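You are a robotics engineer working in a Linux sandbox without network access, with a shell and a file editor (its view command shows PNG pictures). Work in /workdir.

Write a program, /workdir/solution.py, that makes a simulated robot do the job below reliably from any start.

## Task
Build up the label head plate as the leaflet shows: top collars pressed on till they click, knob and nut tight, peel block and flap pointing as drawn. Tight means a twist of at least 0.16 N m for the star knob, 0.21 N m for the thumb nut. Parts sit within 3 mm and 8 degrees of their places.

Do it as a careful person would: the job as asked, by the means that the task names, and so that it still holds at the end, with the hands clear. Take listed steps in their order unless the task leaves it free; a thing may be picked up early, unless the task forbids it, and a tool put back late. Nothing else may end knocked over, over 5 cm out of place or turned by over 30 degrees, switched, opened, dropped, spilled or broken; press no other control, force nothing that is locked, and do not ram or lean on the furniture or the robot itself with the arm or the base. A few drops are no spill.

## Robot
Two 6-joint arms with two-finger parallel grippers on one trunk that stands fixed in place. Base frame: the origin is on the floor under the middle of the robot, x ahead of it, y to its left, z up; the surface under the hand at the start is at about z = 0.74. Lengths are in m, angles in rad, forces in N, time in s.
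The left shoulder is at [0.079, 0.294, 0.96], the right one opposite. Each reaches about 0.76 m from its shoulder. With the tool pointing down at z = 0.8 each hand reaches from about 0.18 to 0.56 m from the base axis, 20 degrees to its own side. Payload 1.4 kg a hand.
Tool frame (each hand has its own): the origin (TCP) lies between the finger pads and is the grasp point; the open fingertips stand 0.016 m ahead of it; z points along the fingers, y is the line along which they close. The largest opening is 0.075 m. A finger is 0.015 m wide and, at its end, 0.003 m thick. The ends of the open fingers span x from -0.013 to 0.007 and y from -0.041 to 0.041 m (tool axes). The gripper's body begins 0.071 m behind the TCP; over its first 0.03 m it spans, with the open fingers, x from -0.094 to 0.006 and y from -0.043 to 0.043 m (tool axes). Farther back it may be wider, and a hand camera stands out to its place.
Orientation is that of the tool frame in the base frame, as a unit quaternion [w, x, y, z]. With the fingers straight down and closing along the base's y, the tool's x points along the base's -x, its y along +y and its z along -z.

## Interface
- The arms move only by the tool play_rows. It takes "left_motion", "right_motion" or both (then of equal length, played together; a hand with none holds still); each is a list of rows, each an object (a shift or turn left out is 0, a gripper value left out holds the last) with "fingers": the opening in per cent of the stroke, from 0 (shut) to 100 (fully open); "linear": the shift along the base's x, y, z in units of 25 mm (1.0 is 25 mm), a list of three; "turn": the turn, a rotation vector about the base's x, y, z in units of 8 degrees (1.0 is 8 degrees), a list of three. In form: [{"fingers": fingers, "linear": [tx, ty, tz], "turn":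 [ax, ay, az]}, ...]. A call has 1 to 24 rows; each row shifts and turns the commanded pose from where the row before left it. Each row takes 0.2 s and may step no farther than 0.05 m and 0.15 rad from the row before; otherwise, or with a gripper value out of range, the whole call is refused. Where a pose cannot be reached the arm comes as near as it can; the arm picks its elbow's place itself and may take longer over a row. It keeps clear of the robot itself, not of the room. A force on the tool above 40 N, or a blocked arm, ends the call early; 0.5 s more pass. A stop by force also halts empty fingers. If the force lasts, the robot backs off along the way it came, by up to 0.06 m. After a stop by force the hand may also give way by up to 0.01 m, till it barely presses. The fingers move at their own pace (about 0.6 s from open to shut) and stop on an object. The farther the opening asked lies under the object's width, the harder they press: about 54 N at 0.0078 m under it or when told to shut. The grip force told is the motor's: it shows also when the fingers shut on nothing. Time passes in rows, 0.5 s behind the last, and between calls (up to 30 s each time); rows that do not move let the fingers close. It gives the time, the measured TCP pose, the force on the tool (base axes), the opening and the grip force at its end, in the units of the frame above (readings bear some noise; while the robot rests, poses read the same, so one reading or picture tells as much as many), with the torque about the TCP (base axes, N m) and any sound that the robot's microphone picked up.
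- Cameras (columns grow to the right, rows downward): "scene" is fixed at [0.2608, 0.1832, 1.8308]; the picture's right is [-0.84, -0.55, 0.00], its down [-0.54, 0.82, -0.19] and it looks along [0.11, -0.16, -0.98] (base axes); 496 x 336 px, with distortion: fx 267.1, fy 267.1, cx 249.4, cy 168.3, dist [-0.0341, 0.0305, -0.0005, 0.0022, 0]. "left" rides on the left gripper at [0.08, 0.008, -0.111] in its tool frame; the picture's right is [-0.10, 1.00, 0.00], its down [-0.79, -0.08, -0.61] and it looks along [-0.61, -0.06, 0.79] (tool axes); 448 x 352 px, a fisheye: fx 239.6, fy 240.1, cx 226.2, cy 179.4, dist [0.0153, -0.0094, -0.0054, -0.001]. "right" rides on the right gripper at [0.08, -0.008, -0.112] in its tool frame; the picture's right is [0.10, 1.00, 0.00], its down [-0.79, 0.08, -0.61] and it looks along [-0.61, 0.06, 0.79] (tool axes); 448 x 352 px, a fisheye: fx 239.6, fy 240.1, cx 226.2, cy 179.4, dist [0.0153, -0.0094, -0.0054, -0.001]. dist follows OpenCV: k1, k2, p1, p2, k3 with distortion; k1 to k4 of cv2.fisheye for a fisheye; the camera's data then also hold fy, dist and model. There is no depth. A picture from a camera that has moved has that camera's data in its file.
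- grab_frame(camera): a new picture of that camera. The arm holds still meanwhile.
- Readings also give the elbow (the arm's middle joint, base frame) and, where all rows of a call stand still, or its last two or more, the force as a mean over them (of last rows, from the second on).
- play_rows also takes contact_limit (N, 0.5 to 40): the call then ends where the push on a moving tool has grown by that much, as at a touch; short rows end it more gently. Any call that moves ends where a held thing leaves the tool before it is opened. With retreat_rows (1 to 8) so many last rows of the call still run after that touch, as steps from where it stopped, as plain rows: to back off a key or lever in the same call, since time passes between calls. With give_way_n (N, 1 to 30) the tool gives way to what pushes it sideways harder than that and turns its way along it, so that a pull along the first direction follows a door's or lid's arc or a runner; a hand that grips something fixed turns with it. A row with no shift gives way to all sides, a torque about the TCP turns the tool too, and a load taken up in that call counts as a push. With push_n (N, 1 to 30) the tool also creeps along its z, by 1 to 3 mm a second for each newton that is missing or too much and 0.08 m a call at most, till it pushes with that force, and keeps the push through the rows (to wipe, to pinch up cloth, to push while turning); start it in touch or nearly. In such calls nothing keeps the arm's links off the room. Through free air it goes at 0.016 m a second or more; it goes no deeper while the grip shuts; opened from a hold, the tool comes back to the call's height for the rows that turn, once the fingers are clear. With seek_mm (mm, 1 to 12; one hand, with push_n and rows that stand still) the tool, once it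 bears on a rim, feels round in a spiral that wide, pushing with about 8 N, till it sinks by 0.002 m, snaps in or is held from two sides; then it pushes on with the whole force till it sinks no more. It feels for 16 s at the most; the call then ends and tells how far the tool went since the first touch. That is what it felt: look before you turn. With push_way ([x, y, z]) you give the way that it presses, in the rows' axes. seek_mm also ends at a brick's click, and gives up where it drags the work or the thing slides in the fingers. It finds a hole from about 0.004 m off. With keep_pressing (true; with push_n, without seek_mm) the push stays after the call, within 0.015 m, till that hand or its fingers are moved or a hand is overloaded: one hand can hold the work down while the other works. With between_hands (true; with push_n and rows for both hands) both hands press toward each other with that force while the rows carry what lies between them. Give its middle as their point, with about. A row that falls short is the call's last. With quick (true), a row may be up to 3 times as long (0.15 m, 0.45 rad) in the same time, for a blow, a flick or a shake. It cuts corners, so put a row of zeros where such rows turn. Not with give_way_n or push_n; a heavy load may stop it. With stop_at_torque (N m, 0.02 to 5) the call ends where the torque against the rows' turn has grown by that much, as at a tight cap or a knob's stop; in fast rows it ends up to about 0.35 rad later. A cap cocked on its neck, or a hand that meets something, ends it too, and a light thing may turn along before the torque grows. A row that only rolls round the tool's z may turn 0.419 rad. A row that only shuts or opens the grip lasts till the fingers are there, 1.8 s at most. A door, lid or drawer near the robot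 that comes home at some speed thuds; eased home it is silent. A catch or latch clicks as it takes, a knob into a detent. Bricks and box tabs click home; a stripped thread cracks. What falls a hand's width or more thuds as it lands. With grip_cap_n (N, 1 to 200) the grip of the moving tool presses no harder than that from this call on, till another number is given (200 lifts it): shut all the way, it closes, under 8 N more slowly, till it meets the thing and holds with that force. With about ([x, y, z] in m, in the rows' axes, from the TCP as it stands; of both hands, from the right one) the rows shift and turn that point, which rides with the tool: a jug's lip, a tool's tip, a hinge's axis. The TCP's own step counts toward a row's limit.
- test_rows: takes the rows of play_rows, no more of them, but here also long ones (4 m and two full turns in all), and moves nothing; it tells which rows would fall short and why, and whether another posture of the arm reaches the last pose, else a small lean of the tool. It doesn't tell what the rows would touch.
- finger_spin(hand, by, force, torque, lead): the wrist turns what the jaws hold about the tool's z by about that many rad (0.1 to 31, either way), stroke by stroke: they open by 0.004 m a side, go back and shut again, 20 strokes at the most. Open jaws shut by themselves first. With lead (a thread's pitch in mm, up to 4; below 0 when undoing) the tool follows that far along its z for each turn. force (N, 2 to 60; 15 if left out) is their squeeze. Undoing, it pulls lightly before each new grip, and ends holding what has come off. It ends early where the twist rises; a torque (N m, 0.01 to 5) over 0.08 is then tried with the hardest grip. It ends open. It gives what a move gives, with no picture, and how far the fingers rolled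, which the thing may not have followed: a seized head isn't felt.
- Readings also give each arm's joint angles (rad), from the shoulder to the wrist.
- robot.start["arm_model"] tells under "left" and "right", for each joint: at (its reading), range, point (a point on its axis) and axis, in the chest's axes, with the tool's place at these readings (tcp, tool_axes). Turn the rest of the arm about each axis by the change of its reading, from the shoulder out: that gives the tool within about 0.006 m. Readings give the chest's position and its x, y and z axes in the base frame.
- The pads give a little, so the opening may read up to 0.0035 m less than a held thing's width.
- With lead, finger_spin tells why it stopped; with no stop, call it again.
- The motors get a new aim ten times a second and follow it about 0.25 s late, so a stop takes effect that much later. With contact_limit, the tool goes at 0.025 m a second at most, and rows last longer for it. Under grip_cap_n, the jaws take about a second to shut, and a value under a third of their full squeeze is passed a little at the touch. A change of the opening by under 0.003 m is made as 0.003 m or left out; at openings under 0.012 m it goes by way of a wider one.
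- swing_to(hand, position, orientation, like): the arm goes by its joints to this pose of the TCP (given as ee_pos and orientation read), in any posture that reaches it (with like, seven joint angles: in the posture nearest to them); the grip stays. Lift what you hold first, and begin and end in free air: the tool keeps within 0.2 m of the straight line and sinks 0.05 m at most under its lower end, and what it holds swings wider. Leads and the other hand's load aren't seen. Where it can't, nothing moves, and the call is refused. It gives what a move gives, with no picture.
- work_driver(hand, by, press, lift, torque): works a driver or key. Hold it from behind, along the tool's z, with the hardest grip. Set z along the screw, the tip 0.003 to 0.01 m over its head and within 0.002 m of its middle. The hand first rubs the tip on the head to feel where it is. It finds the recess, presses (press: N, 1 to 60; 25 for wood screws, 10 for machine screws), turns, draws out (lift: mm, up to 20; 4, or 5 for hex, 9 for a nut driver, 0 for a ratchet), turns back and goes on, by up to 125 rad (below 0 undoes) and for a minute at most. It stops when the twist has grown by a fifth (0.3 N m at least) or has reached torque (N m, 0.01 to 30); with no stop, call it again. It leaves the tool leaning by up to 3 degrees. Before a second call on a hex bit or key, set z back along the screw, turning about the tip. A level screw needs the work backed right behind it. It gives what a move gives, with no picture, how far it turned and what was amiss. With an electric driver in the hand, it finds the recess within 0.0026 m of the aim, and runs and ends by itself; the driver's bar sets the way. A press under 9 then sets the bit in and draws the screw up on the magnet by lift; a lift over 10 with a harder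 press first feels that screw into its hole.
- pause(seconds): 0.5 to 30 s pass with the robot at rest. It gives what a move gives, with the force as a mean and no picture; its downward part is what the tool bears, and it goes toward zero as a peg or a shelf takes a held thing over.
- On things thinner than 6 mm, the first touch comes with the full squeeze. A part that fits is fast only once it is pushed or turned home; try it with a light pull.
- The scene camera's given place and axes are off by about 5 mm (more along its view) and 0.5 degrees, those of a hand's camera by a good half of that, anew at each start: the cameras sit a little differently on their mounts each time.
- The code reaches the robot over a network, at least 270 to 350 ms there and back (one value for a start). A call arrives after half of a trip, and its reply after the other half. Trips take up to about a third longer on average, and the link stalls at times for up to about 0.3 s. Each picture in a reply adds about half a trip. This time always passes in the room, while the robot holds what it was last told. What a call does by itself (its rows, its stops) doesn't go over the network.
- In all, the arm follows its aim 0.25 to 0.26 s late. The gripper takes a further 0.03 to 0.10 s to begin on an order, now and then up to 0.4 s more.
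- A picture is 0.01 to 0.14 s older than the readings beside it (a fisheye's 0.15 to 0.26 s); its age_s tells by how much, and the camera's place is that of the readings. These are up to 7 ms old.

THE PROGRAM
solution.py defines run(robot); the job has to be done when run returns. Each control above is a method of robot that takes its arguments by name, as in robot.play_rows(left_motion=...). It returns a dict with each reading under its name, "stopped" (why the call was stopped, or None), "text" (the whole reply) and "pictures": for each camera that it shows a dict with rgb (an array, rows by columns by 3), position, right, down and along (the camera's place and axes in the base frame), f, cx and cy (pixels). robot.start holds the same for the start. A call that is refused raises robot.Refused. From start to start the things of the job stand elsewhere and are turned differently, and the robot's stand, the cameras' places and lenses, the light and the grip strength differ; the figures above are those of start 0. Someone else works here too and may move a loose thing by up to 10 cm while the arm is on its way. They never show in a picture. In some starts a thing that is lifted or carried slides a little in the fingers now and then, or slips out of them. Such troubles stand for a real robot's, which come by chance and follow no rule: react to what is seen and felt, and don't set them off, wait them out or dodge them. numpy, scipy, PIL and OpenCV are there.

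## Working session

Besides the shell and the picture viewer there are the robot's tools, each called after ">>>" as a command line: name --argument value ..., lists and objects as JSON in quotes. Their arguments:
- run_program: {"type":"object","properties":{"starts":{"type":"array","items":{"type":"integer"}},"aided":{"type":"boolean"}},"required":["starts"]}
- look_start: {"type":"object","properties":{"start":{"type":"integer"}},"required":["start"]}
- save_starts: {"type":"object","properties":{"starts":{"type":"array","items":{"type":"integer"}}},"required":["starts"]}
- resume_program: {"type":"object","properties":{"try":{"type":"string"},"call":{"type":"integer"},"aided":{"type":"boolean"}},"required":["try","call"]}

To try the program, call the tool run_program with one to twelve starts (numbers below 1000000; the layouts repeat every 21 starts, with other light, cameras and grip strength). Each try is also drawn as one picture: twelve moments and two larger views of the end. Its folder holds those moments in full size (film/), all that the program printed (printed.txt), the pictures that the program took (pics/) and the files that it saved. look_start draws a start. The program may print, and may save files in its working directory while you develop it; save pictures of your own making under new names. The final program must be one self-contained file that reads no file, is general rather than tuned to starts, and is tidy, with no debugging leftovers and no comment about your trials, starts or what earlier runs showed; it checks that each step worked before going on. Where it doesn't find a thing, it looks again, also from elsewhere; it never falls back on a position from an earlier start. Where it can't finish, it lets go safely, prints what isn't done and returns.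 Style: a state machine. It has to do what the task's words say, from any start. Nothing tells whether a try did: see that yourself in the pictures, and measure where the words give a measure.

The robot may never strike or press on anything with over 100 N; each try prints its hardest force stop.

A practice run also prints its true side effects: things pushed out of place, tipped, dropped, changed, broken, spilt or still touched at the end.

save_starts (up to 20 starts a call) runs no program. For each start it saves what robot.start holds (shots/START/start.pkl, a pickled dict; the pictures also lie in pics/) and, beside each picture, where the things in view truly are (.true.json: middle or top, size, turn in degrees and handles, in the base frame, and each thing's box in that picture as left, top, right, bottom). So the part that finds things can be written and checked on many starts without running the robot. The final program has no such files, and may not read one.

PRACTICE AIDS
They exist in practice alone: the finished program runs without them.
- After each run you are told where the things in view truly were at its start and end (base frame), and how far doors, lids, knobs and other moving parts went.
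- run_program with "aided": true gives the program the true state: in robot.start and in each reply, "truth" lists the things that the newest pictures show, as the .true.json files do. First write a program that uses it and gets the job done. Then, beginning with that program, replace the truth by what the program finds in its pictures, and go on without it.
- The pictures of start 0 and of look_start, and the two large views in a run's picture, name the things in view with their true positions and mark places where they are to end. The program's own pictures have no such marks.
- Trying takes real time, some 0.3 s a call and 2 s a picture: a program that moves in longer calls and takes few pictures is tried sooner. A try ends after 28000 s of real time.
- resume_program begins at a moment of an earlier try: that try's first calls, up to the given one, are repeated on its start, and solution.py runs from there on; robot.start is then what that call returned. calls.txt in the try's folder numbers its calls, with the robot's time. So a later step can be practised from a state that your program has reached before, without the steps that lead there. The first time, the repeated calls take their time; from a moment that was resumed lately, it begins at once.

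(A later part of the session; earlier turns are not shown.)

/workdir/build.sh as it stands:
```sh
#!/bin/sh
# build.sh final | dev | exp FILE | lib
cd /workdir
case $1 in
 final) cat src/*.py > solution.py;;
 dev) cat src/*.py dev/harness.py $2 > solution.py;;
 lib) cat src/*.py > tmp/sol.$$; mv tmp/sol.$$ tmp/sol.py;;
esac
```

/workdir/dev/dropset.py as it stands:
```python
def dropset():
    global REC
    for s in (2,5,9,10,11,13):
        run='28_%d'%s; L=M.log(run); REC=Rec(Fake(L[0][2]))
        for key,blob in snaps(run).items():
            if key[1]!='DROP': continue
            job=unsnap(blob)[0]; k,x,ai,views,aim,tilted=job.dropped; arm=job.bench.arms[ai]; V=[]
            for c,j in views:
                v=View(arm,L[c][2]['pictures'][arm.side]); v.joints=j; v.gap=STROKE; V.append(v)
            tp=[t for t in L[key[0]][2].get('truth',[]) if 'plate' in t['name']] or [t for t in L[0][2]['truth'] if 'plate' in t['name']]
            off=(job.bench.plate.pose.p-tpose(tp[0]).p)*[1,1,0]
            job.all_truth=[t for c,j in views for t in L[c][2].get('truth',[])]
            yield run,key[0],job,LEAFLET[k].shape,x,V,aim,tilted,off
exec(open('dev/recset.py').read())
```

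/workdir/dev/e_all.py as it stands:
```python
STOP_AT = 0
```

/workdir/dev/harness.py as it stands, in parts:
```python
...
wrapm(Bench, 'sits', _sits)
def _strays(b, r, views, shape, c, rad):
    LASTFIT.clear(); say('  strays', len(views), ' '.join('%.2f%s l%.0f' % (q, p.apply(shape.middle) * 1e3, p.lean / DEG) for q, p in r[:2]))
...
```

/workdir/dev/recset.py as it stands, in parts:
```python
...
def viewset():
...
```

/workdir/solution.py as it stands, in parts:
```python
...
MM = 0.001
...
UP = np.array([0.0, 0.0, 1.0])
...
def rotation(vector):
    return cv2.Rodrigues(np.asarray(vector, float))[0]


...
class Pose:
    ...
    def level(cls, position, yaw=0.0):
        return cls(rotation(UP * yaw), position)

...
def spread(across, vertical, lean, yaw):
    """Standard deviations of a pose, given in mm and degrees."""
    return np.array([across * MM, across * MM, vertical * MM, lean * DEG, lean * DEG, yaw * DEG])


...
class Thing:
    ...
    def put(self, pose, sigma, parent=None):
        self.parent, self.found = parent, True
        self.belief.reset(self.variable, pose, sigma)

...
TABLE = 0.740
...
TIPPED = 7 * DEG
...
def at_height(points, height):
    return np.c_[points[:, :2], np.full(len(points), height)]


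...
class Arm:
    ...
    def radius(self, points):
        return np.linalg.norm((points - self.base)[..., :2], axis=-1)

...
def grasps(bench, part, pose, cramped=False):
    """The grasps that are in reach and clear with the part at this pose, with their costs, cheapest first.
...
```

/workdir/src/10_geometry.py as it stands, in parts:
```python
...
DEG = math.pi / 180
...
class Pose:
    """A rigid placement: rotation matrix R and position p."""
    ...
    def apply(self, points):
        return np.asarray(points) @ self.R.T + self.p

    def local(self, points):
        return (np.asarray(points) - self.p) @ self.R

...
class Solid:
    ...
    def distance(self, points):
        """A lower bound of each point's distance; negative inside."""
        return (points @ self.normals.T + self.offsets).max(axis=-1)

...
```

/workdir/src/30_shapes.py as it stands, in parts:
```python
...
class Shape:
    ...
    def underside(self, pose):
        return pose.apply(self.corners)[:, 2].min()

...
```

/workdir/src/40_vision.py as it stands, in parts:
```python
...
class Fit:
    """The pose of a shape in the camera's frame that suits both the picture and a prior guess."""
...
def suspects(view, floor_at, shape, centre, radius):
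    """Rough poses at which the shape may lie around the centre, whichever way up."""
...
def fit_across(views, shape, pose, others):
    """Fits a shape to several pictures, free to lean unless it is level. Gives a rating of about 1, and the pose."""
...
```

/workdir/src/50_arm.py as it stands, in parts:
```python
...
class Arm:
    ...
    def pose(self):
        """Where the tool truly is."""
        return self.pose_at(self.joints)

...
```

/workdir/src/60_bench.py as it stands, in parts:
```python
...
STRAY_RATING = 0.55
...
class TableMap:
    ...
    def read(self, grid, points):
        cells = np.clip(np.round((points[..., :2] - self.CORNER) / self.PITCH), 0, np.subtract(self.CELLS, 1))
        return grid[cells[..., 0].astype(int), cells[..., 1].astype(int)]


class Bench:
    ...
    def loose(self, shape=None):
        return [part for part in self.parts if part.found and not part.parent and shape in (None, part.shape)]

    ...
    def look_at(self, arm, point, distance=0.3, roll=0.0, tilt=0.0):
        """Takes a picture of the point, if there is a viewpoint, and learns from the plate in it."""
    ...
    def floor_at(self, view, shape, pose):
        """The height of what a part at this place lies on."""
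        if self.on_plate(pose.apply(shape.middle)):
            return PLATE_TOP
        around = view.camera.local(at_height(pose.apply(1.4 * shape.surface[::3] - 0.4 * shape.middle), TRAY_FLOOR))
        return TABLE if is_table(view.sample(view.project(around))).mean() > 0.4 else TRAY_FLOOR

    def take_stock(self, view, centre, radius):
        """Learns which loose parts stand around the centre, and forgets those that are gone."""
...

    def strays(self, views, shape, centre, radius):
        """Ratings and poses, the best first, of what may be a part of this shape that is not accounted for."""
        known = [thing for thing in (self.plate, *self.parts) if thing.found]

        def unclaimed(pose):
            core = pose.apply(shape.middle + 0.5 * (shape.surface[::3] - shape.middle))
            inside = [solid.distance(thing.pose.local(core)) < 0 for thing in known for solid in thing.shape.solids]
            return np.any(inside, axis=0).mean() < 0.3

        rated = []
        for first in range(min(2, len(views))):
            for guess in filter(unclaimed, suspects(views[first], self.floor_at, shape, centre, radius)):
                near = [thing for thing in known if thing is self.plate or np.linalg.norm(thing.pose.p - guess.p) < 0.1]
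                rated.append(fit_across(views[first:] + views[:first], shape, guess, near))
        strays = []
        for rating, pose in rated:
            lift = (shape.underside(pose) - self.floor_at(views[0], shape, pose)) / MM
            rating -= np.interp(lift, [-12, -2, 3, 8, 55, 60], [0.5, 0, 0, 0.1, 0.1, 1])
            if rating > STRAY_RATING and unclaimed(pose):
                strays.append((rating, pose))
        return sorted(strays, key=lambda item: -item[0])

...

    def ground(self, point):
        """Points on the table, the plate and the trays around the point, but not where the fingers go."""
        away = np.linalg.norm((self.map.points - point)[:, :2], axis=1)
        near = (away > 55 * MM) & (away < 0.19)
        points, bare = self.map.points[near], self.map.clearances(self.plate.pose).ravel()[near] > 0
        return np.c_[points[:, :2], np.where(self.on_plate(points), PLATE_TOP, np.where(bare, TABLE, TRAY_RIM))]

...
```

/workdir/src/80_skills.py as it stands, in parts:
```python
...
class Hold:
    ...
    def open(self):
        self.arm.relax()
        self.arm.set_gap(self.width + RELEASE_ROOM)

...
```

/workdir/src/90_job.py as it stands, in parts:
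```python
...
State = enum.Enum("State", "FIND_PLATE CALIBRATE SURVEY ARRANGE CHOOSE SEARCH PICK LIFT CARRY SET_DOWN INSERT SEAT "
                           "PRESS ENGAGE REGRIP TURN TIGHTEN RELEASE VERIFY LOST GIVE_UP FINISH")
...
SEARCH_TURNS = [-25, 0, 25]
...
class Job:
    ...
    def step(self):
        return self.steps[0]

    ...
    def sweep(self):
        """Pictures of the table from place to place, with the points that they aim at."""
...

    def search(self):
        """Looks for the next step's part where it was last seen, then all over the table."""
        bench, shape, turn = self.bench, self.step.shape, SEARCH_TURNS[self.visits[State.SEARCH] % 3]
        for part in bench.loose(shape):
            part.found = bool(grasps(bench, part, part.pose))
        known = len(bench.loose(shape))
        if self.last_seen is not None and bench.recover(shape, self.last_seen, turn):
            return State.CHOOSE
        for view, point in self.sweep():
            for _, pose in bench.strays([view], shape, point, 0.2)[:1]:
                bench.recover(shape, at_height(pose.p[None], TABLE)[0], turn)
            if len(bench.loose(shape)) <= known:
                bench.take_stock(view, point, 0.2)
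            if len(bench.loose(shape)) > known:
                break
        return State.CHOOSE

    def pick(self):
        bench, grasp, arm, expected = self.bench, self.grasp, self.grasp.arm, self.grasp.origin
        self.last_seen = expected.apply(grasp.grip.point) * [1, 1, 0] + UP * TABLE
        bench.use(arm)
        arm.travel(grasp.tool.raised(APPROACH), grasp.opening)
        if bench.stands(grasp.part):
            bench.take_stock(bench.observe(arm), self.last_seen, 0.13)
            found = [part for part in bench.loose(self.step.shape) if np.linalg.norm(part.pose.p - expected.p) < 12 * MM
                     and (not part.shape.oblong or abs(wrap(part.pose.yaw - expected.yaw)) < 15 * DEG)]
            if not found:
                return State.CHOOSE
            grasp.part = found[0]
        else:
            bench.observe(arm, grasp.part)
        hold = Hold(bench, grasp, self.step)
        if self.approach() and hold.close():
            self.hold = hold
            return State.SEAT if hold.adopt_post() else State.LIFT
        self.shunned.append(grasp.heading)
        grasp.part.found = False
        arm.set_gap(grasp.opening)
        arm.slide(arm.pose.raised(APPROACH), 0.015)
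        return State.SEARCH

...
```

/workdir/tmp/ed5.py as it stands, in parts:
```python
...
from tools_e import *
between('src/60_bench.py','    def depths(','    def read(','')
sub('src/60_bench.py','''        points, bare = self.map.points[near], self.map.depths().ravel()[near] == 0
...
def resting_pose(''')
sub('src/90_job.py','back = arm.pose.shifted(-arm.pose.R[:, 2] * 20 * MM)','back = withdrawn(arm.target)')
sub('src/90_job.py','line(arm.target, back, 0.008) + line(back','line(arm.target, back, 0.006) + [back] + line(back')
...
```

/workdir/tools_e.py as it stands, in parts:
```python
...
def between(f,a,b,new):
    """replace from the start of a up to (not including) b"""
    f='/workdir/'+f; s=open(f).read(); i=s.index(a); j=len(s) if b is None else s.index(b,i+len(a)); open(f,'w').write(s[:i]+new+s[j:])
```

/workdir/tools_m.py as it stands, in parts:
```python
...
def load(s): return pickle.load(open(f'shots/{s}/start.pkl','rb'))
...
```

```bash
cd /workdir && cat dev/t_s2.py; echo ------; cat dev/t_s3.py; echo -----; cat dev/lib.py; echo ----; cat dev/sum.py; cat dev/tr.sh
```

```text
exec(open('dev/lib.py').read()); exec(open('dev/dropset.py').read())
Fit.__init__=_fit
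part=int(sys.argv[1]); only=sys.argv[2:]
for n,(run,c,job,sh,x,V,aim,tilted,off) in enumerate(viewset()):
    if n%2!=part or (only and not any(o in sh.name or o=='%s_%d'%(run[3:],c) for o in only)): continue
    b=job.bench; tc=np.array(x['centre'])+off
    def d(p): return np.linalg.norm(p.apply(sh.middle)-tc)*1e3
    def le(p):
        a=p.lean/DEG; return min(abs(a-x['tilt']),abs(180-a-x['tilt']) if sh.reversible else 999)
    s=''; oks=''
    for vs,cen,rad in [(V[:3],aim,.13),([V[4],V[3],V[5]],tc+[.004,.003,0],.03)][int(os.environ.get('FROM',0)):]:
        t0=time.time(); R=b.strays(vs,sh,cen,rad)
        good=[(r,p) for r,p in R if d(p)<8 and le(p)<15]; bad=[(r,d(p),p.lean/DEG) for r,p in R if not(d(p)<8 and le(p)<15)]
        ok=bool(good) and (not bad or good[0][0]>bad[0][0]); oks+='+' if ok and (not bad or good[0][0]>bad[0][0]+.08) else 'o' if ok else '-'
        s+=' || '+('%.2f d%.0f l%.0f'%(good[0][0],d(good[0][1]),le(good[0][1])) if good else '-')+(' / %.2f d%.0f l%.0f'%bad[0] if bad else '')
    print(oks,sh.name[:5],x['tilt'],'%s_%d'%(run[3:],c),s,flush=True)
------
# dump all rated candidates for tuning
exec(open('dev/lib.py').read()); exec(open('dev/dropset.py').read())
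Fit.__init__=_fit
part=int(sys.argv[1]); only=sys.argv[2:]; out=[]
for n,(run,c,job,sh,x,V,aim,tilted,off) in enumerate(viewset()):
    if n%2!=part or (only and not any(o in sh.name or o=='%s_%d'%(run[3:],c) for o in only)): continue
    b=job.bench; tc=np.array(x['centre'])+off; known=[t for t in (b.plate,*b.parts) if t.found]
    def d(p): return np.linalg.norm(p.apply(sh.middle)-tc)*1e3
    def le(p):
        a=p.lean/DEG; return min(abs(a-x['tilt']),abs(180-a-x['tilt']) if sh.reversible else 999)
    vs=[V[4],V[3],V[5]]; R=[]
    for first in range(2):
        for g in suspects(vs[first],b.floor_at,sh,tc+[.004,.003,0],.03):
            r,p=fit_across(vs[first:]+vs[:first],sh,g,[t for t in known if t is b.plate or np.linalg.norm(t.pose.p-g.p)<.1])
            if r>0: R.append((r,d(p),le(p),p.lean/DEG,(sh.underside(p)-b.floor_at(vs[0],sh,p))*1e3))
    R.sort(reverse=True); f=lambda L:' '.join('%.2f d%.0f l%.0f z%.1f;'%(r[0],r[1],r[3],r[4]) for r in L)
    print(sh.name[:5],x['tilt'],'%s_%d'%(run[3:],c),'GOOD',f([r for r in R if r[1]<8 and r[2]<15][:1]),'BAD',f([r for r in R if not(r[1]<8 and r[2]<15)][:1]),flush=True)
-----
import sys, os, pickle, glob, time, subprocess
sys.path[:0]=['/workdir']
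import tools_m as M
exec(subprocess.check_output('cat /workdir/src/*.py'+('' if os.environ.get('BARE') else ' /workdir/dev/harness.py'),shell=True).decode())
np.set_printoptions(precision=2, suppress=True, linewidth=170)
class Fake:
    Refused=type('Refused',(Exception,),{})
    def __init__(s,start): s.start=start
SH={'label head plate':PLATE,'wipe-down flap':FLAP,**{s.name:s for s in GRIPS}}
def tpose(t):
    sh=SH[t['name']]; y=t['yaw']*DEG; c=np.array(t['centre'],float); c[2]=PLATE_TOP if sh is PLATE else t['foot_top_z'][0]
    c-=direction(y)*{FLAP:.0193,PEEL_BLOCK:.0353}.get(sh,0)
    return Pose.level(c,y)
def setview(arm,rep):
    pic=rep['pictures'][arm.side]; arm._take_reading(camera_pose(pic)@arm.nominal_mount.inverse()); return View(arm,pic)
def overlay(rgb,items,z=3,box=None):
    im=M.up(M.gam(rgb,0.7),z).copy()
    for px,ed,st in items:
        for p,e,s in zip(px,ed,st):
            cv2.circle(im,tuple(((p+.5)*z*16-8).astype(int)),24,(255,0,0),-1,shift=4)
            if s: cv2.circle(im,tuple(((e+.5)*z*16-8).astype(int)),18,(0,255,0),-1,shift=4)
    if box is not None: x,y,w=[int(v*z) for v in box]; im=np.pad(im,((w,w),(w,w),(0,0)))[y:y+2*w,x:x+2*w]
    return im
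def fitpx(f): return f.view.project(f.pose.apply(f.points)),f.edges,f.strong
def snaps(run): return pickle.load(open(M.rundir(run)+'/snaps.pkl','rb'))
def jobat(run,state=None,call=None,k=0):
    global REC
    REC=Rec(Fake(M.load(0))); S=snaps(run)
    key=[x for x in S if state in (None,x[1]) and call in (None,x[0])][k]
    return unsnap(S[key])[0]
def mapim(b,extra=()):
    m=b.map; im=np.zeros(TableMap.CELLS+(3,),np.uint8); im[m.bare]=(0,90,0)
    im=cv2.resize(np.ascontiguousarray(im[::-1,::-1][:,30:310]),None,fx=2,fy=2,interpolation=cv2.INTER_NEAREST)
    px=lambda P:np.int32(np.c_[(.7-P[:,1])*400,(.85-P[:,0])*400])
    for pose,col in [(b.plate.pose,(255,0,0)),*extra]:
        cv2.polylines(im,[px(pose.apply(PLATE.prisms[0].top))],True,col,1)
        for p in px(pose.apply(at_height(np.array(POSTS)*MM,0))): cv2.circle(im,tuple(p),2,col,-1)
    for p in b.loose(): cv2.circle(im,tuple(px(p.pose.p[None])[0]),3,(255,255,255),-1)
    return im
----
# sum.py RUN... : one line per step: states visited
import sys,re,glob
for pat in sys.argv[1:]:
  for d in sorted(glob.glob('runs/%03d_start%s'%(int(pat.split('_')[0]),pat.split('_')[1] if '_' in pat else '*'))):
    out=[];cur=[];name=None
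    for l in open(d+'/trace.txt'):
        m=re.match(r'\s*(\d+)\s+(\d+) ([A-Z_]+) ([a-z -]*?) ?(\d+)',l)
        if 'STOPPED' in l: cur.append('!%s:%s'%(l.split()[0],'left' if 'left the tool' in l else l.split('STOPPED')[1].strip()[:60]))
        elif 'heard' in l and 'snap' not in l: cur.append('(%s)'%l.split('heard')[1].strip())
        elif 'sits False' in l: cur.append('nosit')
        elif m:
            s=m.group(3)
            if s=='CHOOSE' and m.group(5)=='1' or s=='FINISH': out.append((name,cur)); cur=[]; name=m.group(4)[:5]+'@'+m.group(1)
            cur.append(s)
    out.append((name,cur)); res=[]
    for name,cur in out:
        c={}
        for s in cur: c[s]=c.get(s,0)+1
        odd=['%s%s'%(s.lower(),n if n>1 else '') for s,n in c.items() if (n>1 and s not in('CHOOSE','REGRIP')) or s not in 'FINISH CHOOSE PICK CARRY INSERT SEAT PRESS ENGAGE REGRIP TURN TIGHTEN RELEASE VERIFY CALIBRATE SURVEY'.split()]
        if odd: res.append('%s[%s]'%(name or '',' '.join(odd)))
    print(d[5:],' '.join(res))
# tr.sh RUN_START from to
awk -v a=$2 -v b=$3 '$1>=a&&$1<=b' runs/$(printf %03d ${1%_*})_start${1#*_}/trace.txt | sed 's/  */ /g' | grep -v "${4:-XXXX}" | cut -c1-${5:-170}
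```

```bash
cd /workdir && python - <<'EOF'
from tools_e import *
import inspect, tools_e
print(inspect.getsource(tools_e))
EOF
cat dev/dropset.py
```

```text
def sub(f,a,b,n=1):
    f='/workdir/'+f; s=open(f).read(); assert a in s,(f,a); open(f,'w').write(s.replace(a,b,n))
def between(f,a,b,new):
    """replace from the start of a up to (not including) b"""
    f='/workdir/'+f; s=open(f).read(); i=s.index(a); j=len(s) if b is None else s.index(b,i+len(a)); open(f,'w').write(s[:i]+new+s[j:])

def dropset():
    global REC
    for s in (2,5,9,10,11,13):
        run='28_%d'%s; L=M.log(run); REC=Rec(Fake(L[0][2]))
        for key,blob in snaps(run).items():
            if key[1]!='DROP': continue
            job=unsnap(blob)[0]; k,x,ai,views,aim,tilted=job.dropped; arm=job.bench.arms[ai]; V=[]
            for c,j in views:
                v=View(arm,L[c][2]['pictures'][arm.side]); v.joints=j; v.gap=STROKE; V.append(v)
            tp=[t for t in L[key[0]][2].get('truth',[]) if 'plate' in t['name']] or [t for t in L[0][2]['truth'] if 'plate' in t['name']]
            off=(job.bench.plate.pose.p-tpose(tp[0]).p)*[1,1,0]
            job.all_truth=[t for c,j in views for t in L[c][2].get('truth',[])]
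            yield run,key[0],job,LEAFLET[k].shape,x,V,aim,tilted,off
exec(open('dev/recset.py').read())
```

```bash
cd /workdir && cat > dev/t_s4.py <<'EOF'
# dump all rated candidates (top, oblique+top) for tuning
exec(open('dev/lib.py').read()); exec(open('dev/dropset.py').read())
Fit.__init__=_fit
part=int(sys.argv[1]); out=[]
for n,(run,c,job,sh,x,V,aim,tilted,off) in enumerate(viewset()):
    if n%2!=part: continue
    b=job.bench; tc=np.array(x['centre'])+off; known=[t for t in (b.plate,*b.parts) if t.found]
    def d(p): return np.linalg.norm(p.apply(sh.middle)-tc)*1e3
    def le(p):
        a=p.lean/DEG; return min(abs(a-x['tilt']),abs(180-a-x['tilt']) if sh.reversible else 999)
    def unclaimed(pose):
        core = pose.apply(sh.middle + 0.5 * (sh.surface[::3] - sh.middle))
        return np.any([solid.distance(thing.pose.local(core)) < 0 for thing in known for solid in thing.shape.solids], axis=0).mean() < 0.3
    def near(g): return [t for t in known if t is b.plate or np.linalg.norm(t.pose.p-g.p)<.1]
    def row(r,p): return (r,d(p),le(p),p.lean/DEG,(sh.underside(p)-b.floor_at(V[0],sh,p))*1e3,unclaimed(p),p.R,p.p)
    def rate(vs,cen,rad,hints=()):
        R=[fit_across(vs,sh,g,near(g)) for g in hints]
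        for first in range(2):
            for g in filter(unclaimed,suspects(vs[first],b.floor_at,sh,cen,rad)):
                R.append(fit_across(vs[first:]+vs[:first],sh,g,near(g)))
        return [row(r,p) for r,p in R if r>0]
    t0=time.process_time(); T=rate(V[:3],aim,.13); t1=time.process_time()
    H=[Pose(r[6],r[7]) for r in sorted(T,key=lambda r:-r[0]) if r[1]<25 and r[5]][:4]
    C=rate([V[4],V[3],V[5]]+V[:3],tc+[.004,.003,0],.03,H); t2=time.process_time()
    out.append((sh.name,x['tilt'],'%s_%d'%(run[3:],c),T,C,t1-t0,t2-t1))
pickle.dump(out,open('tmp/c%d.pkl'%part,'wb'))
EOF
(python dev/t_s4.py 0 > tmp/s0.txt 2>&1 & python dev/t_s4.py 1 > tmp/s1.txt 2>&1; wait; cat tmp/s0.txt tmp/s1.txt; ls -la tmp/c?.pkl)
```

```text
Still running in the background as job /tmp/bash_jobs.1000/a78d91d715aa (pid 7289).
```

```bash
cd /workdir && cat /tmp/bash_jobs.1000/a78d91d715aa/stdout; cat > dev/t_s5.py <<'EOF'
import pickle, numpy as np, sys
D=pickle.load(open('tmp/c0.pkl','rb'))+pickle.load(open('tmp/c1.pkl','rb'))
def pen(z): return np.interp(z,[-10,-5,-2,3,8,55,60],[0.5,0.25,0,0,0.15,0.15,1])
def best(R):
    R=sorted([(r[0]-pen(r[4]),)+r[1:5] for r in R if r[5]],reverse=True)
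    g=[r for r in R if r[1]<8 and r[2]<15][:1]; b=[r for r in R if not(r[1]<8 and r[2]<15)][:1]
    return g,b
f=lambda L:' '.join('%.2f d%.0f l%.0f z%.0f'%(r[0],r[1],r[3],r[4]) for r in L) or '-'
n={}
for name,tilt,key,T,C,t1,t2 in sorted(D,key=lambda x:x[:2]):
    s='';ok=''
    for R in (T,C):
        g,b=best(R); gv=g[0][0] if g else 0; bv=b[0][0] if b else 0
        ok+='+' if gv>max(.55,bv+.08) else 'o' if gv>max(.55,bv) else 'x' if bv>.55 else '-'
        s+=' || '+f(g)+' / '+f(b)
    n[ok]=n.get(ok,0)+1
    if ok[1]!='+': print(ok,name[:5],tilt,key,s)
print(n,np.mean([x[5] for x in D]),np.mean([x[6] for x in D]))
EOF
python dev/t_s5.py
```

```text
-rw-r--r-- 1 agent agent 367571 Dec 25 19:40 tmp/c0.pkl
-rw-r--r-- 1 agent agent 413519 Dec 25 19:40 tmp/c1.pkl
-- guide 0 11_585  || - / - || - / -
-- guide 90 7_724  || 0.52 d5 l90 z3 / 0.09 d9 l90 z-6 || - / 0.26 d8 l94 z6
-- star  90 6_207  || 0.43 d6 l88 z6 / - || - / 0.29 d14 l89 z7
-- star  180 1_453  || 0.53 d2 l179 z-3 / 0.07 d79 l85 z-9 || 0.24 d5 l180 z-4 / 0.34 d6 l0 z-6
+- thumb 90 1_326  || 0.61 d7 l83 z7 / - || 0.32 d7 l96 z-3 / 0.37 d7 l116 z4
{'++': 43, '--': 4, 'o+': 5, '-+': 2, '+-': 1} 12.62409983938182 12.387029420818175
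```

```bash
cd /workdir && python - <<'EOF'
from tools_e import *
between('src/60_bench.py','    def strays(self, views','    def ground(self', '''    def strays(self, views, shape, centre, radius, hints=()):
        """Ratings and poses, the best first, of what may be a part of this shape that is not accounted for."""
        known = [thing for thing in (self.plate, *self.parts) if thing.found]

        def unclaimed(pose):
            core = pose.apply(shape.middle + 0.5 * (shape.surface[::3] - shape.middle))
            inside = [solid.distance(thing.pose.local(core)) < 0 for thing in known for solid in thing.shape.solids]
            return np.any(inside, axis=0).mean() < 0.3

        guesses = [(0, pose) for _, pose in hints]
        for first, view in enumerate(views[:2]):
            guesses += [(first, pose) for pose in suspects(view, self.floor_at, shape, centre, radius) if unclaimed(pose)]
        strays = []
        for first, guess in guesses:
            near = [thing for thing in known if thing is self.plate or np.linalg.norm(thing.pose.p - guess.p) < 0.1]
            rating, pose = fit_across(views[first:] + views[:first], shape, guess, near)
            lift = (shape.underside(pose) - self.floor_at(views[0], shape, pose)) / MM
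            rating -= np.interp(lift, [-10, -5, -2, 3, 8, 55, 60], [0.5, 0.25, 0, 0, 0.15, 0.15, 1])
            if rating > STRAY_RATING and unclaimed(pose):
                strays.append((rating, pose))
        return sorted(strays, key=lambda item: -item[0])

    def look_around(self, point, distance, turn, tilt):
        """Pictures of the point from three sides."""
        arm = min(self.arms, key=lambda arm: arm.radius(point))
        return [view for roll in (0, 62, -62) if (view := self.look_at(arm, point, distance, (roll + turn) * DEG, tilt))]

    def recover(self, shape, point, turn):
        """Looks for a missing part around the point: from above for its place, then aslant for its attitude."""
        part = next((part for part in self.parts if part.shape is shape and not part.found), None)
        views = self.look_around(point, 0.22, turn, 0.0) if part else []
        strays = self.strays(views, shape, point, 0.13)
        if not strays:
            return False
        spot = strays[0][1].apply(shape.middle)
        closer = self.look_around(spot, 0.25, turn, 30 * DEG)
        pose = (self.strays(closer + views, shape, spot, 0.03, strays[:4]) or strays)[0][1]
        if shape.reversible and pose.lean > math.pi / 2:
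            pose = pose @ Pose(rotation([math.pi, 0, 0]), UP * shape.height)
        floor = self.floor_at(views[0], shape, pose)
        if pose.lean < TIPPED and pose.p[2] < floor + 4 * MM:
            part.put(Pose.level([*pose.p[:2], floor], pose.yaw), spread(3, 0.4, 0.1, 3))
        else:
            part.put(pose if pose.lean > TIPPED else Pose.level(pose.p, pose.yaw), spread(2, 2, 3, 3))
        return True

''')
between('src/90_job.py','    def search(self):','    def pick(self):','''    def search(self):
        """Looks for the next step's part where it was last seen, then all over the table. A single picture
        does not tell which way up a part lies, so at first it only counts where that makes no difference."""
        bench, shape, searches = self.bench, self.step.shape, self.visits[State.SEARCH]
        turn = SEARCH_TURNS[searches % len(SEARCH_TURNS)]
        for part in bench.loose(shape):
            part.found = bool(grasps(bench, part, part.pose))
        known = len(bench.loose(shape))
        if self.last_seen is not None and bench.recover(shape, self.last_seen, turn):
            return State.CHOOSE
        for view, point in self.sweep():
            for _, pose in bench.strays([view], shape, point, 0.2)[:1]:
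                bench.recover(shape, at_height(pose.p[None], TABLE)[0], turn)
            if len(bench.loose(shape)) <= known and (shape.reversible or searches > 1):
                bench.take_stock(view, point, 0.2)
            if len(bench.loose(shape)) > known:
                break
        return State.CHOOSE

''')
EOF
sed -i 's/def _strays(b, r, views, shape, c, rad):/def _strays(b, r, views, shape, c, rad, *a):/' dev/harness.py
./build.sh dev dev/e_all.py && python -c "
import ast;ast.parse(open('solution.py').read())"
```

```text
(no output)
```

>>> run_program --starts '[14,15,16,17,18,19]' --aided true

```text
start 14: the program ran to its end; ended at 2578 s after 1205 calls; force stops 0; side effects: none; picture: runs/031_start14/film.png
truly, at the start (base frame, m): label head plate middle [0.328, -0.18, 0.774], turned -148.0 degrees; flat collar middle [0.355, 0.23, 0.75], turned -109.0 degrees; guide roller middle [0.419, 0.207, 0.757], turned -109.0 degrees; flat collar middle [0.334, 0.167, 0.75], turned -109.0 degrees; guide roller middle [0.398, 0.145, 0.757], turned -109.0 degrees; flat collar middle [0.312, 0.105, 0.75], turned -109.0 degrees; guide roller middle [0.377, 0.083, 0.757], turned -109.0 degrees; drive roller middle [0.428, -0.425, 0.761], turned -121.0 degrees; clamp disc middle [0.394, -0.481, 0.748], turned -121.0 degrees; peel block middle [0.467, -0.49, 0.753], turned -121.0 degrees; wipe-down flap middle [0.529, -0.517, 0.757], turned -121.0 degrees; clip-on collar middle [0.484, 0.185, 0.753], turned -19.0 degrees; clip-on collar middle [0.462, 0.123, 0.753], turned -19.0 degrees; clip-on collar middle [0.441, 0.061, 0.753], turned -19.0 degrees; star knob middle [0.361, -0.534, 0.753], turned -31.0 degrees; thumb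 nut middle [0.472, -0.606, 0.752], turned -31.0 degrees
truly, at the end (base frame, m): label head plate middle [0.342, -0.161, 0.774], turned -89.0 degrees; flat collar middle [0.299, -0.084, 0.761], turned -157.0 degrees; guide roller middle [0.299, -0.084, 0.78], turned -154.0 degrees; drive roller middle [0.385, -0.253, 0.772], turned -91.0 degrees; clamp disc middle [0.385, -0.253, 0.793], turned -81.0 degrees; peel block middle [0.298, -0.193, 0.764], turned -89.0 degrees; wipe-down flap middle [0.3, -0.297, 0.768], turned -88.0 degrees; clip-on collar middle [0.299, -0.084, 0.803], turned -74.0 degrees; clip-on collar middle [0.387, -0.139, 0.803], turned -38.0 degrees; star knob middle [0.385, -0.253, 0.808], turned 69.0 degrees; thumb nut middle [0.298, -0.212, 0.781], turned 33.0 degrees; drive parts tray middle [0.452, -0.512, 0.746], turned -121.0 degrees
calls 1206 pics 548 t 2577.8 real 3201

start 15: the program ran to its end; ended at 2271 s after 963 calls; force stops 0; side effects: none; picture: runs/031_start15/film.png
truly, at the start (base frame, m): label head plate middle [0.4, -0.192, 0.774], turned 1.0 degrees; flat collar middle [0.417, 0.084, 0.75], turned -54.0 degrees; guide roller middle [0.472, 0.124, 0.757], turned -54.0 degrees; flat collar middle [0.456, 0.03, 0.75], turned -54.0 degrees; guide roller middle [0.511, 0.071, 0.757], turned -54.0 degrees; flat collar middle [0.495, -0.023, 0.75], turned -54.0 degrees; guide roller middle [0.55, 0.018, 0.757], turned -54.0 degrees; drive roller middle [0.4, -0.39, 0.761], turned -122.0 degrees; clamp disc middle [0.365, -0.445, 0.748], turned -122.0 degrees; peel block middle [0.439, -0.456, 0.753], turned -122.0 degrees; wipe-down flap middle [0.5, -0.484, 0.757], turned -122.0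 degrees; clip-on collar middle [0.527, 0.164, 0.753], turned 36.0 degrees; clip-on collar middle [0.566, 0.111, 0.753], turned 36.0 degrees; clip-on collar middle [0.605, 0.058, 0.753], turned 36.0 degrees; star knob middle [0.332, -0.498, 0.753], turned -32.0 degrees; thumb nut middle [0.442, -0.572, 0.752], turned -32.0 degrees
truly, at the end (base frame, m): label head plate middle [0.366, -0.088, 0.774], turned -53.0 degrees; flat collar middle [0.286, -0.05, 0.761], turned -80.0 degrees; flat collar middle [0.333, 0.034, 0.761], turned -115.0 degrees; guide roller middle [0.39, -0.043, 0.78], turned -69.0 degrees; flat collar middle [0.39, -0.042, 0.761], turned -43.0 degrees; guide roller middle [0.286, -0.05, 0.78], turned -78.0 degrees; drive roller middle [0.455, -0.137, 0.772], turned -51.0 degrees; clamp disc middle [0.455, -0.136, 0.793], turned -106.0 degrees; peel block middle [0.35, -0.139, 0.764], turned -53.0 degrees; wipe-down flap middle [0.411, -0.223, 0.768], turned -54.0 degrees; clip-on collar middle [0.333, 0.035, 0.803], turned 85.0 degrees; clip-on collar middle [0.286, -0.05, 0.803], turned -15.0 degrees; clip-on collar middle [0.39, -0.043, 0.803], turned 17.0 degrees; star knob middle [0.455, -0.137, 0.808], turned 75.0 degrees; thumb nut middle [0.361, -0.154, 0.781], turned 98.0 degrees; drive parts tray middle [0.423, -0.477, 0.746], turned -122.0 degrees
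calls 964 pics 411 t 2270.6 real 2854

start 16: the program ran to its end; ended at 2028 s after 860 calls; force stops 0; side effects: none; picture: runs/031_start16/film.png
truly, at the start (base frame, m): label head plate middle [0.42, -0.145, 0.774], turned 14.0 degrees; flat collar middle [0.435, 0.259, 0.75], turned -92.0 degrees; guide roller middle [0.503, 0.257, 0.757], turned -92.0 degrees; flat collar middle [0.434, 0.193, 0.75], turned -92.0 degrees; guide roller middle [0.502, 0.191, 0.757], turned -92.0 degrees; flat collar middle [0.432, 0.127, 0.75], turned -92.0 degrees; guide roller middle [0.5, 0.125, 0.757], turned -92.0 degrees; drive roller middle [0.353, -0.371, 0.761], turned -89.0 degrees; clamp disc middle [0.354, -0.437, 0.748], turned -89.0 degrees; peel block middle [0.422, -0.404, 0.753], turned -89.0 degrees; wipe-down flap middle [0.487, -0.394, 0.757], turned -89.0 degrees; clip-on collar middle [0.571, 0.255, 0.753], turned -2.0 degrees; clip-on collar middle [0.57, 0.189, 0.753], turned -2.0 degrees; clip-on collar middle [0.568, 0.123, 0.753], turned -2.0 degrees; star knob middle [0.356, -0.499, 0.753], turned 1.0 degrees; thumb nut middle [0.488, -0.499, 0.752], turned 1.0 degrees
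truly, at the end (base frame, m): label head plate middle [0.374, -0.051, 0.774], turned -46.0 degrees; flat collar middle [0.289, -0.023, 0.761], turned -146.0 degrees; guide roller middle [0.289, -0.023, 0.78], turned -139.0 degrees; flat collar middle [0.326, 0.066, 0.761], turned -117.0 degrees; flat collar middle [0.392, -0.004, 0.761], turned 172.0 degrees; guide roller middle [0.392, -0.004, 0.78], turned -95.0 degrees; drive roller middle [0.467, -0.089, 0.772], turned -46.0 degrees; peel block middle [0.363, -0.104, 0.764], turned -46.0 degrees; wipe-down flap middle [0.435, -0.18, 0.768], turned -47.0 degrees; clip-on collar middle [0.326, 0.066, 0.803], turned -38.0 degrees; clip-on collar middle [0.29, -0.023, 0.803], turned -45.0 degrees; clip-on collar middle [0.392, -0.003, 0.803], turned -30.0 degrees; star knob middle [0.468, -0.089, 0.808], turned 114.0 degrees; thumb nut middle [0.376, -0.118, 0.781], turned 78.0 degrees; drive parts tray middle [0.42, -0.431, 0.746], turned -89.0 degrees
calls 861 pics 351 t 2027.4 real 2521

start 17: the program ran to its end; ended at 1975 s after 862 calls; force stops 0; side effects: none; picture: runs/031_start17/film.png
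truly, at the start (base frame, m): label head plate middle [0.461, -0.176, 0.774], turned 11.0 degrees; flat collar middle [0.406, 0.176, 0.75], turned -86.0 degrees; guide roller middle [0.473, 0.181, 0.757], turned -86.0 degrees; flat collar middle [0.41, 0.11, 0.75], turned -86.0 degrees; guide roller middle [0.478, 0.115, 0.757], turned -86.0 degrees; flat collar middle [0.415, 0.045, 0.75], turned -86.0 degrees; guide roller middle [0.483, 0.05, 0.757], turned -86.0 degrees; drive roller middle [0.445, -0.394, 0.761], turned -83.0 degrees; clamp disc middle [0.453, -0.46, 0.748], turned -83.0 degrees; peel block middle [0.517, -0.421, 0.753], turned -83.0 degrees; wipe-down flap middle [0.581, -0.404, 0.757], turned -83.0 degrees; clip-on collar middle [0.541, 0.186, 0.753], turned 4.0 degrees; clip-on collar middle [0.546, 0.12, 0.753], turned 4.0 degrees; clip-on collar middle [0.551, 0.055, 0.753], turned 4.0 degrees; star knob middle [0.461, -0.521, 0.753], turned 7.0 degrees; thumb nut middle [0.592, -0.509, 0.752], turned 7.0 degrees
truly, at the end (base frame, m): label head plate middle [0.363, -0.144, 0.774], turned -54.0 degrees; flat collar middle [0.387, -0.099, 0.761], turned -120.0 degrees; flat collar middle [0.283, -0.106, 0.761], turned -60.0 degrees; guide roller middle [0.283, -0.106, 0.78], turned -127.0 degrees; flat collar middle [0.331, -0.022, 0.761], turned -102.0 degrees; guide roller middle [0.387, -0.099, 0.78], turned -109.0 degrees; drive roller middle [0.451, -0.193, 0.772], turned -51.0 degrees; peel block middle [0.346, -0.195, 0.764], turned -54.0 degrees; wipe-down flap middle [0.408, -0.279, 0.768], turned -52.0 degrees; clip-on collar middle [0.331, -0.021, 0.803], turned -31.0 degrees; clip-on collar middle [0.283, -0.106,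 0.803], turned -32.0 degrees; clip-on collar middle [0.387, -0.099, 0.803], turned -21.0 degrees; star knob middle [0.451, -0.193, 0.808], turned 96.0 degrees; thumb nut middle [0.357, -0.21, 0.781], turned 71.0 degrees; drive parts tray middle [0.518, -0.448, 0.746], turned -83.0 degrees
calls 863 pics 370 t 1975.1 real 2463

start 18: the program ran to its end; ended at 3558 s after 1419 calls; force stops 0; side effects: none; picture: runs/031_start18/film.png
truly, at the start (base frame, m): label head plate middle [0.456, -0.154, 0.774], turned -163.0 degrees; flat collar middle [0.441, 0.25, 0.75], turned -115.0 degrees; guide roller middle [0.503, 0.221, 0.757], turned -115.0 degrees; flat collar middle [0.414, 0.19, 0.75], turned -115.0 degrees; guide roller middle [0.476, 0.161, 0.757], turned -115.0 degrees; flat collar middle [0.386, 0.13, 0.75], turned -115.0 degrees; guide roller middle [0.448, 0.101, 0.757], turned -115.0 degrees; drive roller middle [0.465, -0.384, 0.761], turned -111.0 degrees; clamp disc middle [0.442, -0.445, 0.748], turned -111.0 degrees; peel block middle [0.516, -0.441, 0.753], turned -111.0 degrees; wipe-down flap middle [0.581, -0.456, 0.757], turned -111.0 degrees; clip-on collar middle [0.565, 0.193, 0.753], turned -25.0 degrees; clip-on collar middle [0.538, 0.133, 0.753], turned -25.0 degrees; clip-on collar middle [0.51, 0.073, 0.753], turned -25.0 degrees; star knob middle [0.419, -0.503, 0.753], turned -21.0 degrees; thumb nut middle [0.541, -0.554, 0.752], turned -21.0 degrees
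truly, at the end (base frame, m): label head plate middle [0.327, -0.107, 0.774], turned -91.0 degrees; flat collar middle [0.286, -0.028, 0.761], turned -165.0 degrees; flat collar middle [0.375, 0.01, 0.761], turned -145.0 degrees; flat collar middle [0.373, -0.086, 0.761], turned -98.0 degrees; guide roller middle [0.374, 0.01, 0.78], turned -132.0 degrees; drive roller middle [0.367, -0.199, 0.772], turned -92.0 degrees; clamp disc middle [0.368, -0.199, 0.793], turned -70.0 degrees; peel block middle [0.283, -0.138, 0.764], turned -91.0 degrees; wipe-down flap middle [0.581, -0.456, 0.757], turned -111.0 degrees; clip-on collar middle [0.286, -0.028, 0.803], turned -65.0 degrees; clip-on collar middle [0.375, 0.011, 0.803], turned -49.0 degrees; clip-on collar middle [0.373, -0.085, 0.803], turned -105.0 degrees; star knob middle [0.367, -0.199, 0.808], turned 77.0 degrees; thumb nut middle [0.282, -0.156, 0.788], turned -167.0 degrees; drive parts tray middle [0.505, -0.465, 0.746], turned -111.0 degrees
 763 1688 LOST thumb nut 1 
1418 3550 GIVE_UP thumb nut 0 
not done: thumb nut, flap
calls 1420 pics 710 t 3558.0 real 3633

start 19: the program ran to its end; ended at 1944 s after 837 calls; force stops 0; side effects: none; picture: runs/031_start19/film.png
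truly, at the start (base frame, m): label head plate middle [0.359, -0.191, 0.774], turned -162.0 degrees; flat collar middle [0.389, 0.219, 0.75], turned -128.0 degrees; guide roller middle [0.443, 0.178, 0.757], turned -128.0 degrees; flat collar middle [0.349, 0.167, 0.75], turned -128.0 degrees; guide roller middle [0.403, 0.126, 0.757], turned -128.0 degrees; flat collar middle [0.308, 0.115, 0.75], turned -128.0 degrees; guide roller middle [0.362, 0.073, 0.757], turned -128.0 degrees; drive roller middle [0.487, -0.396, 0.761], turned -92.0 degrees; clamp disc middle [0.485, -0.462, 0.748], turned -92.0 degrees; peel block middle [0.554, -0.433, 0.753], turned -92.0 degrees; wipe-down flap middle [0.62, -0.427, 0.757], turned -92.0 degrees; clip-on collar middle [0.497, 0.136, 0.753], turned -38.0 degrees; clip-on collar middle [0.456, 0.084, 0.753], turned -38.0 degrees; clip-on collar middle [0.416, 0.032, 0.753], turned -38.0 degrees; star knob middle [0.483, -0.524, 0.753], turned -2.0 degrees; thumb nut middle [0.615, -0.532, 0.752], turned -2.0 degrees
truly, at the end (base frame, m): label head plate middle [0.41, -0.19, 0.774], turned -172.0 degrees; flat collar middle [0.438, -0.233, 0.761], turned 168.0 degrees; guide roller middle [0.437, -0.233, 0.78], turned -165.0 degrees; flat collar middle [0.481, -0.138, 0.761], turned 167.0 degrees; flat collar middle [0.533, -0.22, 0.761], turned 169.0 degrees; drive roller middle [0.324, -0.244, 0.772], turned -82.0 degrees; clamp disc middle [0.324, -0.244, 0.793], turned -26.0 degrees; peel block middle [0.373, -0.151, 0.764], turned -172.0 degrees; wipe-down flap middle [0.27, -0.165, 0.768], turned -172.0 degrees; clip-on collar middle [0.438, -0.233, 0.803], turned -69.0 degrees; clip-on collar middle [0.481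, -0.138, 0.803], turned -59.0 degrees; clip-on collar middle [0.533, -0.22, 0.803], turned -60.0 degrees; star knob middle [0.324, -0.244, 0.808], turned 40.0 degrees; thumb nut middle [0.354, -0.153, 0.781], turned 67.0 degrees; drive parts tray middle [0.551, -0.46, 0.746], turned -92.0 degrees
calls 838 pics 360 t 1943.6 real 2502
```

```bash
cd /workdir && python dev/sum.py 31; sh dev/tr.sh 31_18 735 860 | head -120
```

```text
031_start14 [find_plate7 calibrate2 arrange7 !102:stopped in row 9 (right hand): the arm was blocked; the comm !105:stopped in row 18 (right hand): the arm was blocked; the com !167:stopped in row 13 (right hand): the arm was blocked; the com !170:stopped in row 19 (right hand): the arm was blocked; the com] flat @252[lift] flat @277[lift] flat @307[lift] guide@338[lift] guide@371[lift] guide@401[lift] clip-@429[pick2 lift2 carry2 insert6 seat3 set_down] clip-@534[pick2 lift2 carry2 insert6 seat4 set_down] clip-@644[lift] drive@676[lift] clamp@707[lift] star @733[lift turn12] peel @864[pick3 lift3 carry3 insert14 set_down2] thumb@1036[lift turn12] flap@1171[lift]
031_start15 [find_plate4 calibrate2 arrange4] flat @192[pick2 lift] flat @221[lift] flat @246[search lift] guide@305[lift] guide@331[lift] guide@356[lift] clip-@382[lift] clip-@413[lift] clip-@442[lift] drive@471[lift] clamp@512[lift] star @539[lift turn12] peel @674[lift] thumb@710[lift turn12] flap@852[pick2 lift2 carry2 insert8 set_down seat3]
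031_start16 [find_plate5 calibrate2 arrange5 !163:stopped in row 8 (left hand): the arm was blocked; the comma] flat @204[lift] flat @227[lift] flat @252[lift] guide@279[lift] guide@302[lift insert2] guide@332[lift] clip-@355[lift] clip-@382[lift] clip-@408[lift] drive@434[lift] clamp@471[lift] star @501[lift turn12] peel @639[lift] thumb@676[lift insert2 turn12] flap@821[lift]
031_start17 [find_plate5 calibrate2 arrange5 !150:stopped in row 11 (left hand): the arm was blocked; the comm !153:stopped in row 22 (left hand): the arm was blocked; the comm] flat @216[lift] flat @245[lift] flat @265[lift] guide@289[lift] guide@312[lift] guide@336[lift] clip-@362[lift] clip-@390[lift] clip-@420[lift] drive@450[lift] clamp@485[lift] star @515[lift turn12] peel @648[lift insert2] thumb@693[lift turn12] flap@833[lift]
031_start18 [find_plate5 calibrate2 arrange5] flat @199[lift] flat @226[lift] flat @255[lift] guide@283[lift] guide@311[lift] guide@337[lift] clip-@364[lift] clip-@396[lift] clip-@429[lift] drive@462[lift] clamp@493[lift] star @518[lift turn12] peel @645[lift insert3] thumb@699[lift carry2 insert2 seat2 engage2 lost search10 give_up]
031_start19 [find_plate2 calibrate2 arrange2 !104:stopped in row 7 (right hand): the arm was blocked; the comm] flat @145[lift] flat @176[lift] flat @205[lift insert2] guide@243[lift] guide@269[lift] guide@297[lift] clip-@324[lift] clip-@353[lift] clip-@384[lift] drive@418[lift] clamp@450[lift insert2] star @483[lift turn12] peel @614[lift] thumb@646[lift turn12] flap@780[pick3 lift2 carry2 set_down]
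 736 1622 wriggle at[-1.5 -1.7 25.4] lean0.3 yaw3.0 gap26.3 F[-0.3 -0.7 1.8] M-0.03
 736 1622 SEAT thumb nut 2 
 736 1622 ENGAGE thumb nut 2 
 738 1630 screw 2.44 at[ 2. 0.3 24.2] lean0.6 yaw3.0 gap26.3 F[-1.9 -2.3 4.3] M0.03
 740 1636 resists_pull 1.0 at[ 2.2 0.3 24.6] lean0.8 yaw5.2 gap26.3 F[ 1. 1.5 -0.3] M-0.07
 740 1636 REGRIP thumb nut 1 
 746 1646 see r plate T n107 q1.00 s2.3 err[ 2.3 -6.3 -0.3] yaw0.0 lean0/0
 748 1651 TURN thumb nut 1 
 750 1662 screw 2.72 at[ 4.9 -3.9 23. ] lean10.5 yaw-59.3 gap27.3 F[-0.1 2.1 0.3] M0.07
 750 1662 TIGHTEN thumb nut 1 
 754 1668 tighten 0.1 at[ 4.9 -3.9 23.3] lean10.6 yaw-52.2 gap27.3 F[-1.3 3.7 -0.1] M0.03
 754 1668 REGRIP thumb nut 2 
 761 1683 see r plate T n83(100) q0.99 s3.9 err[ 2.3 -6.4 -0.3] yaw0.0 lean0/0
 763 1688 LOST thumb nut 1 
 764 1691 SEARCH thumb nut 1 
 768 1698 see r plate T n123 q1.00 s1.5 err[ 2.3 -5.4 -0.3] yaw0.0 lean0/0
 771 1704 see r plate T n90(103) q1.00 s1.5 err[ 2.4 -5.4 -0.3] yaw0.0 lean0/0
 774 1714 see r plate T n137 q1.00 s1.8 err[ 2.4 -5.4 -0.3] yaw0.0 lean0/0
 774 1714 strays 3 
 777 1722 see r plate T n75 q1.00 s1.7 err[ 2.4 -5.4 -0.3] yaw0.0 lean0/0
 777 1722 strays 1 
 780 1728 see r plate T n48(56) q1.00 s1.5 err[ 2.4 -5.4 -0.3] yaw0.0 lean0/0
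 780 1728 strays 1 
 783 1734 see r plate T n128 q1.00 s1.7 err[ 2.4 -5.4 -0.3] yaw0.0 lean0/0
 783 1734 strays 1 0.71[ 291.4 -159.9 779.8] l53 0.64[ 290.7 -162.3 782.2] l55
 786 1739 see r plate T n116(126) q1.00 s1.1 err[ 2.4 -5.4 -0.3] yaw0.0 lean0/0
 789 1745 see r plate T n101(113) q1.00 s1.1 err[ 2.4 -5.4 -0.3] yaw0.1 lean0/0
 792 1755 see r plate T n133 q1.00 s1.5 err[ 2.4 -5.5 -0.3] yaw0.1 lean0/0
 792 1755 strays 3 
 794 1762 see r plate T n134 q1.00 s2.3 err[ 2.4 -5.5 -0.3] yaw0.0 lean0/0
 794 1762 strays 1 
 797 1768 see r plate T n58 q0.97 s1.0 err[ 2.4 -5.5 -0.3] yaw0.1 lean0/0
 797 1768 strays 1 
 799 1774 see r plate N n0 q0.00 s0.0 err[ 2.4 -5.5 -0.3] yaw0.1 lean0/0
 799 1774 strays 1 
 802 1779 see r plate N n19 q0.95 s0.8 err[ 2.4 -5.5 -0.3] yaw0.1 lean0/0
 802 1779 strays 1 
 807 1793 see l plate T n126(142) q1.00 s1.5 err[ 2.4 -5.6 -0.3] yaw0.1 lean0/0
 807 1793 strays 1 
 810 1799 see l plate T n110 q1.00 s0.5 err[ 2.4 -5.6 -0.3] yaw0.1 lean0/0
 810 1799 strays 1 
 813 1805 see l plate T n60 q1.00 s1.8 err[ 2.4 -5.6 -0.3] yaw0.0 lean0/0
 813 1805 strays 1 
 815 1812 see l plate T n60(73) q0.98 s1.2 err[ 2.4 -5.6 -0.3] yaw0.1 lean0/0
 815 1812 strays 1 
 817 1818 see l plate N n26 q0.96 s0.3 err[ 2.4 -5.6 -0.3] yaw0.1 lean0/0
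 817 1818 strays 1 
 819 1824 see l plate N n0 q0.00 s0.0 err[ 2.4 -5.6 -0.3] yaw0.1 lean0/0
 819 1824 strays 1 
 821 1829 see l plate N n0 q0.00 s0.0 err[ 2.4 -5.6 -0.3] yaw0.1 lean0/0
 821 1829 strays 1 
 821 1829 cpu 21
 821 1829 CHOOSE thumb nut 2 
 821 1829 SEARCH thumb nut 2 
 826 1842 see r plate T n90(101) q1.00 s1.0 err[ 2.4 -5.6 -0.3] yaw0.1 lean0/0
 829 1848 see r plate T n113 q0.99 s1.2 err[ 2.4 -5.6 -0.3] yaw0.1 lean0/0
 832 1858 see r plate T n135 q1.00 s0.9 err[ 2.4 -5.6 -0.3] yaw0.1 lean0/0
 832 1858 strays 3 
 835 1865 see r plate T n78 q1.00 s1.1 err[ 2.4 -5.6 -0.3] yaw0.1 lean0/0
 835 1865 strays 1 
 835 1865 stock flap
 838 1873 see r plate T n49(56) q1.00 s1.3 err[ 2.4 -5.6 -0.3] yaw0.1 lean0/0
 838 1873 strays 1 
 838 1873 stock flap
 841 1881 see r plate T n127 q1.00 s1.7 err[ 2.4 -5.6 -0.3] yaw0.1 lean0/0
 841 1881 strays 1 0.60[ 290. -160.3 783.5] l54
 844 1886 see r plate T n87(100) q1.00 s1.0 err[ 2.4 -5.6 -0.3] yaw0.1 lean0/0
 847 1893 see r plate T n118(124) q1.00 s1.5 err[ 2.4 -5.6 -0.3] yaw0.1 lean0/0
 850 1902 see r plate T n136 q1.00 s0.9 err[ 2.4 -5.6 -0.3] yaw0.1 lean0/0
 850 1902 strays 3 
 850 1902 stock flap
 853 1912 see r plate T n127(135) q1.00 s1.8 err[ 2.4 -5.6 -0.3] yaw0.1 lean0/0
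 853 1912 strays 1 
 853 1912 stock flap
 856 1920 see r plate T n59 q0.98 s1.1 err[ 2.4 -5.6 -0.3] yaw0.1 lean0/0
 856 1920 strays 1 
 856 1920 stock flap
 858 1927 see r plate N n0 q0.00 s0.0 err[ 2.4 -5.6 -0.3] yaw0.1 lean0/0
 858 1927 strays 1 
 858 1927 stock flap
```

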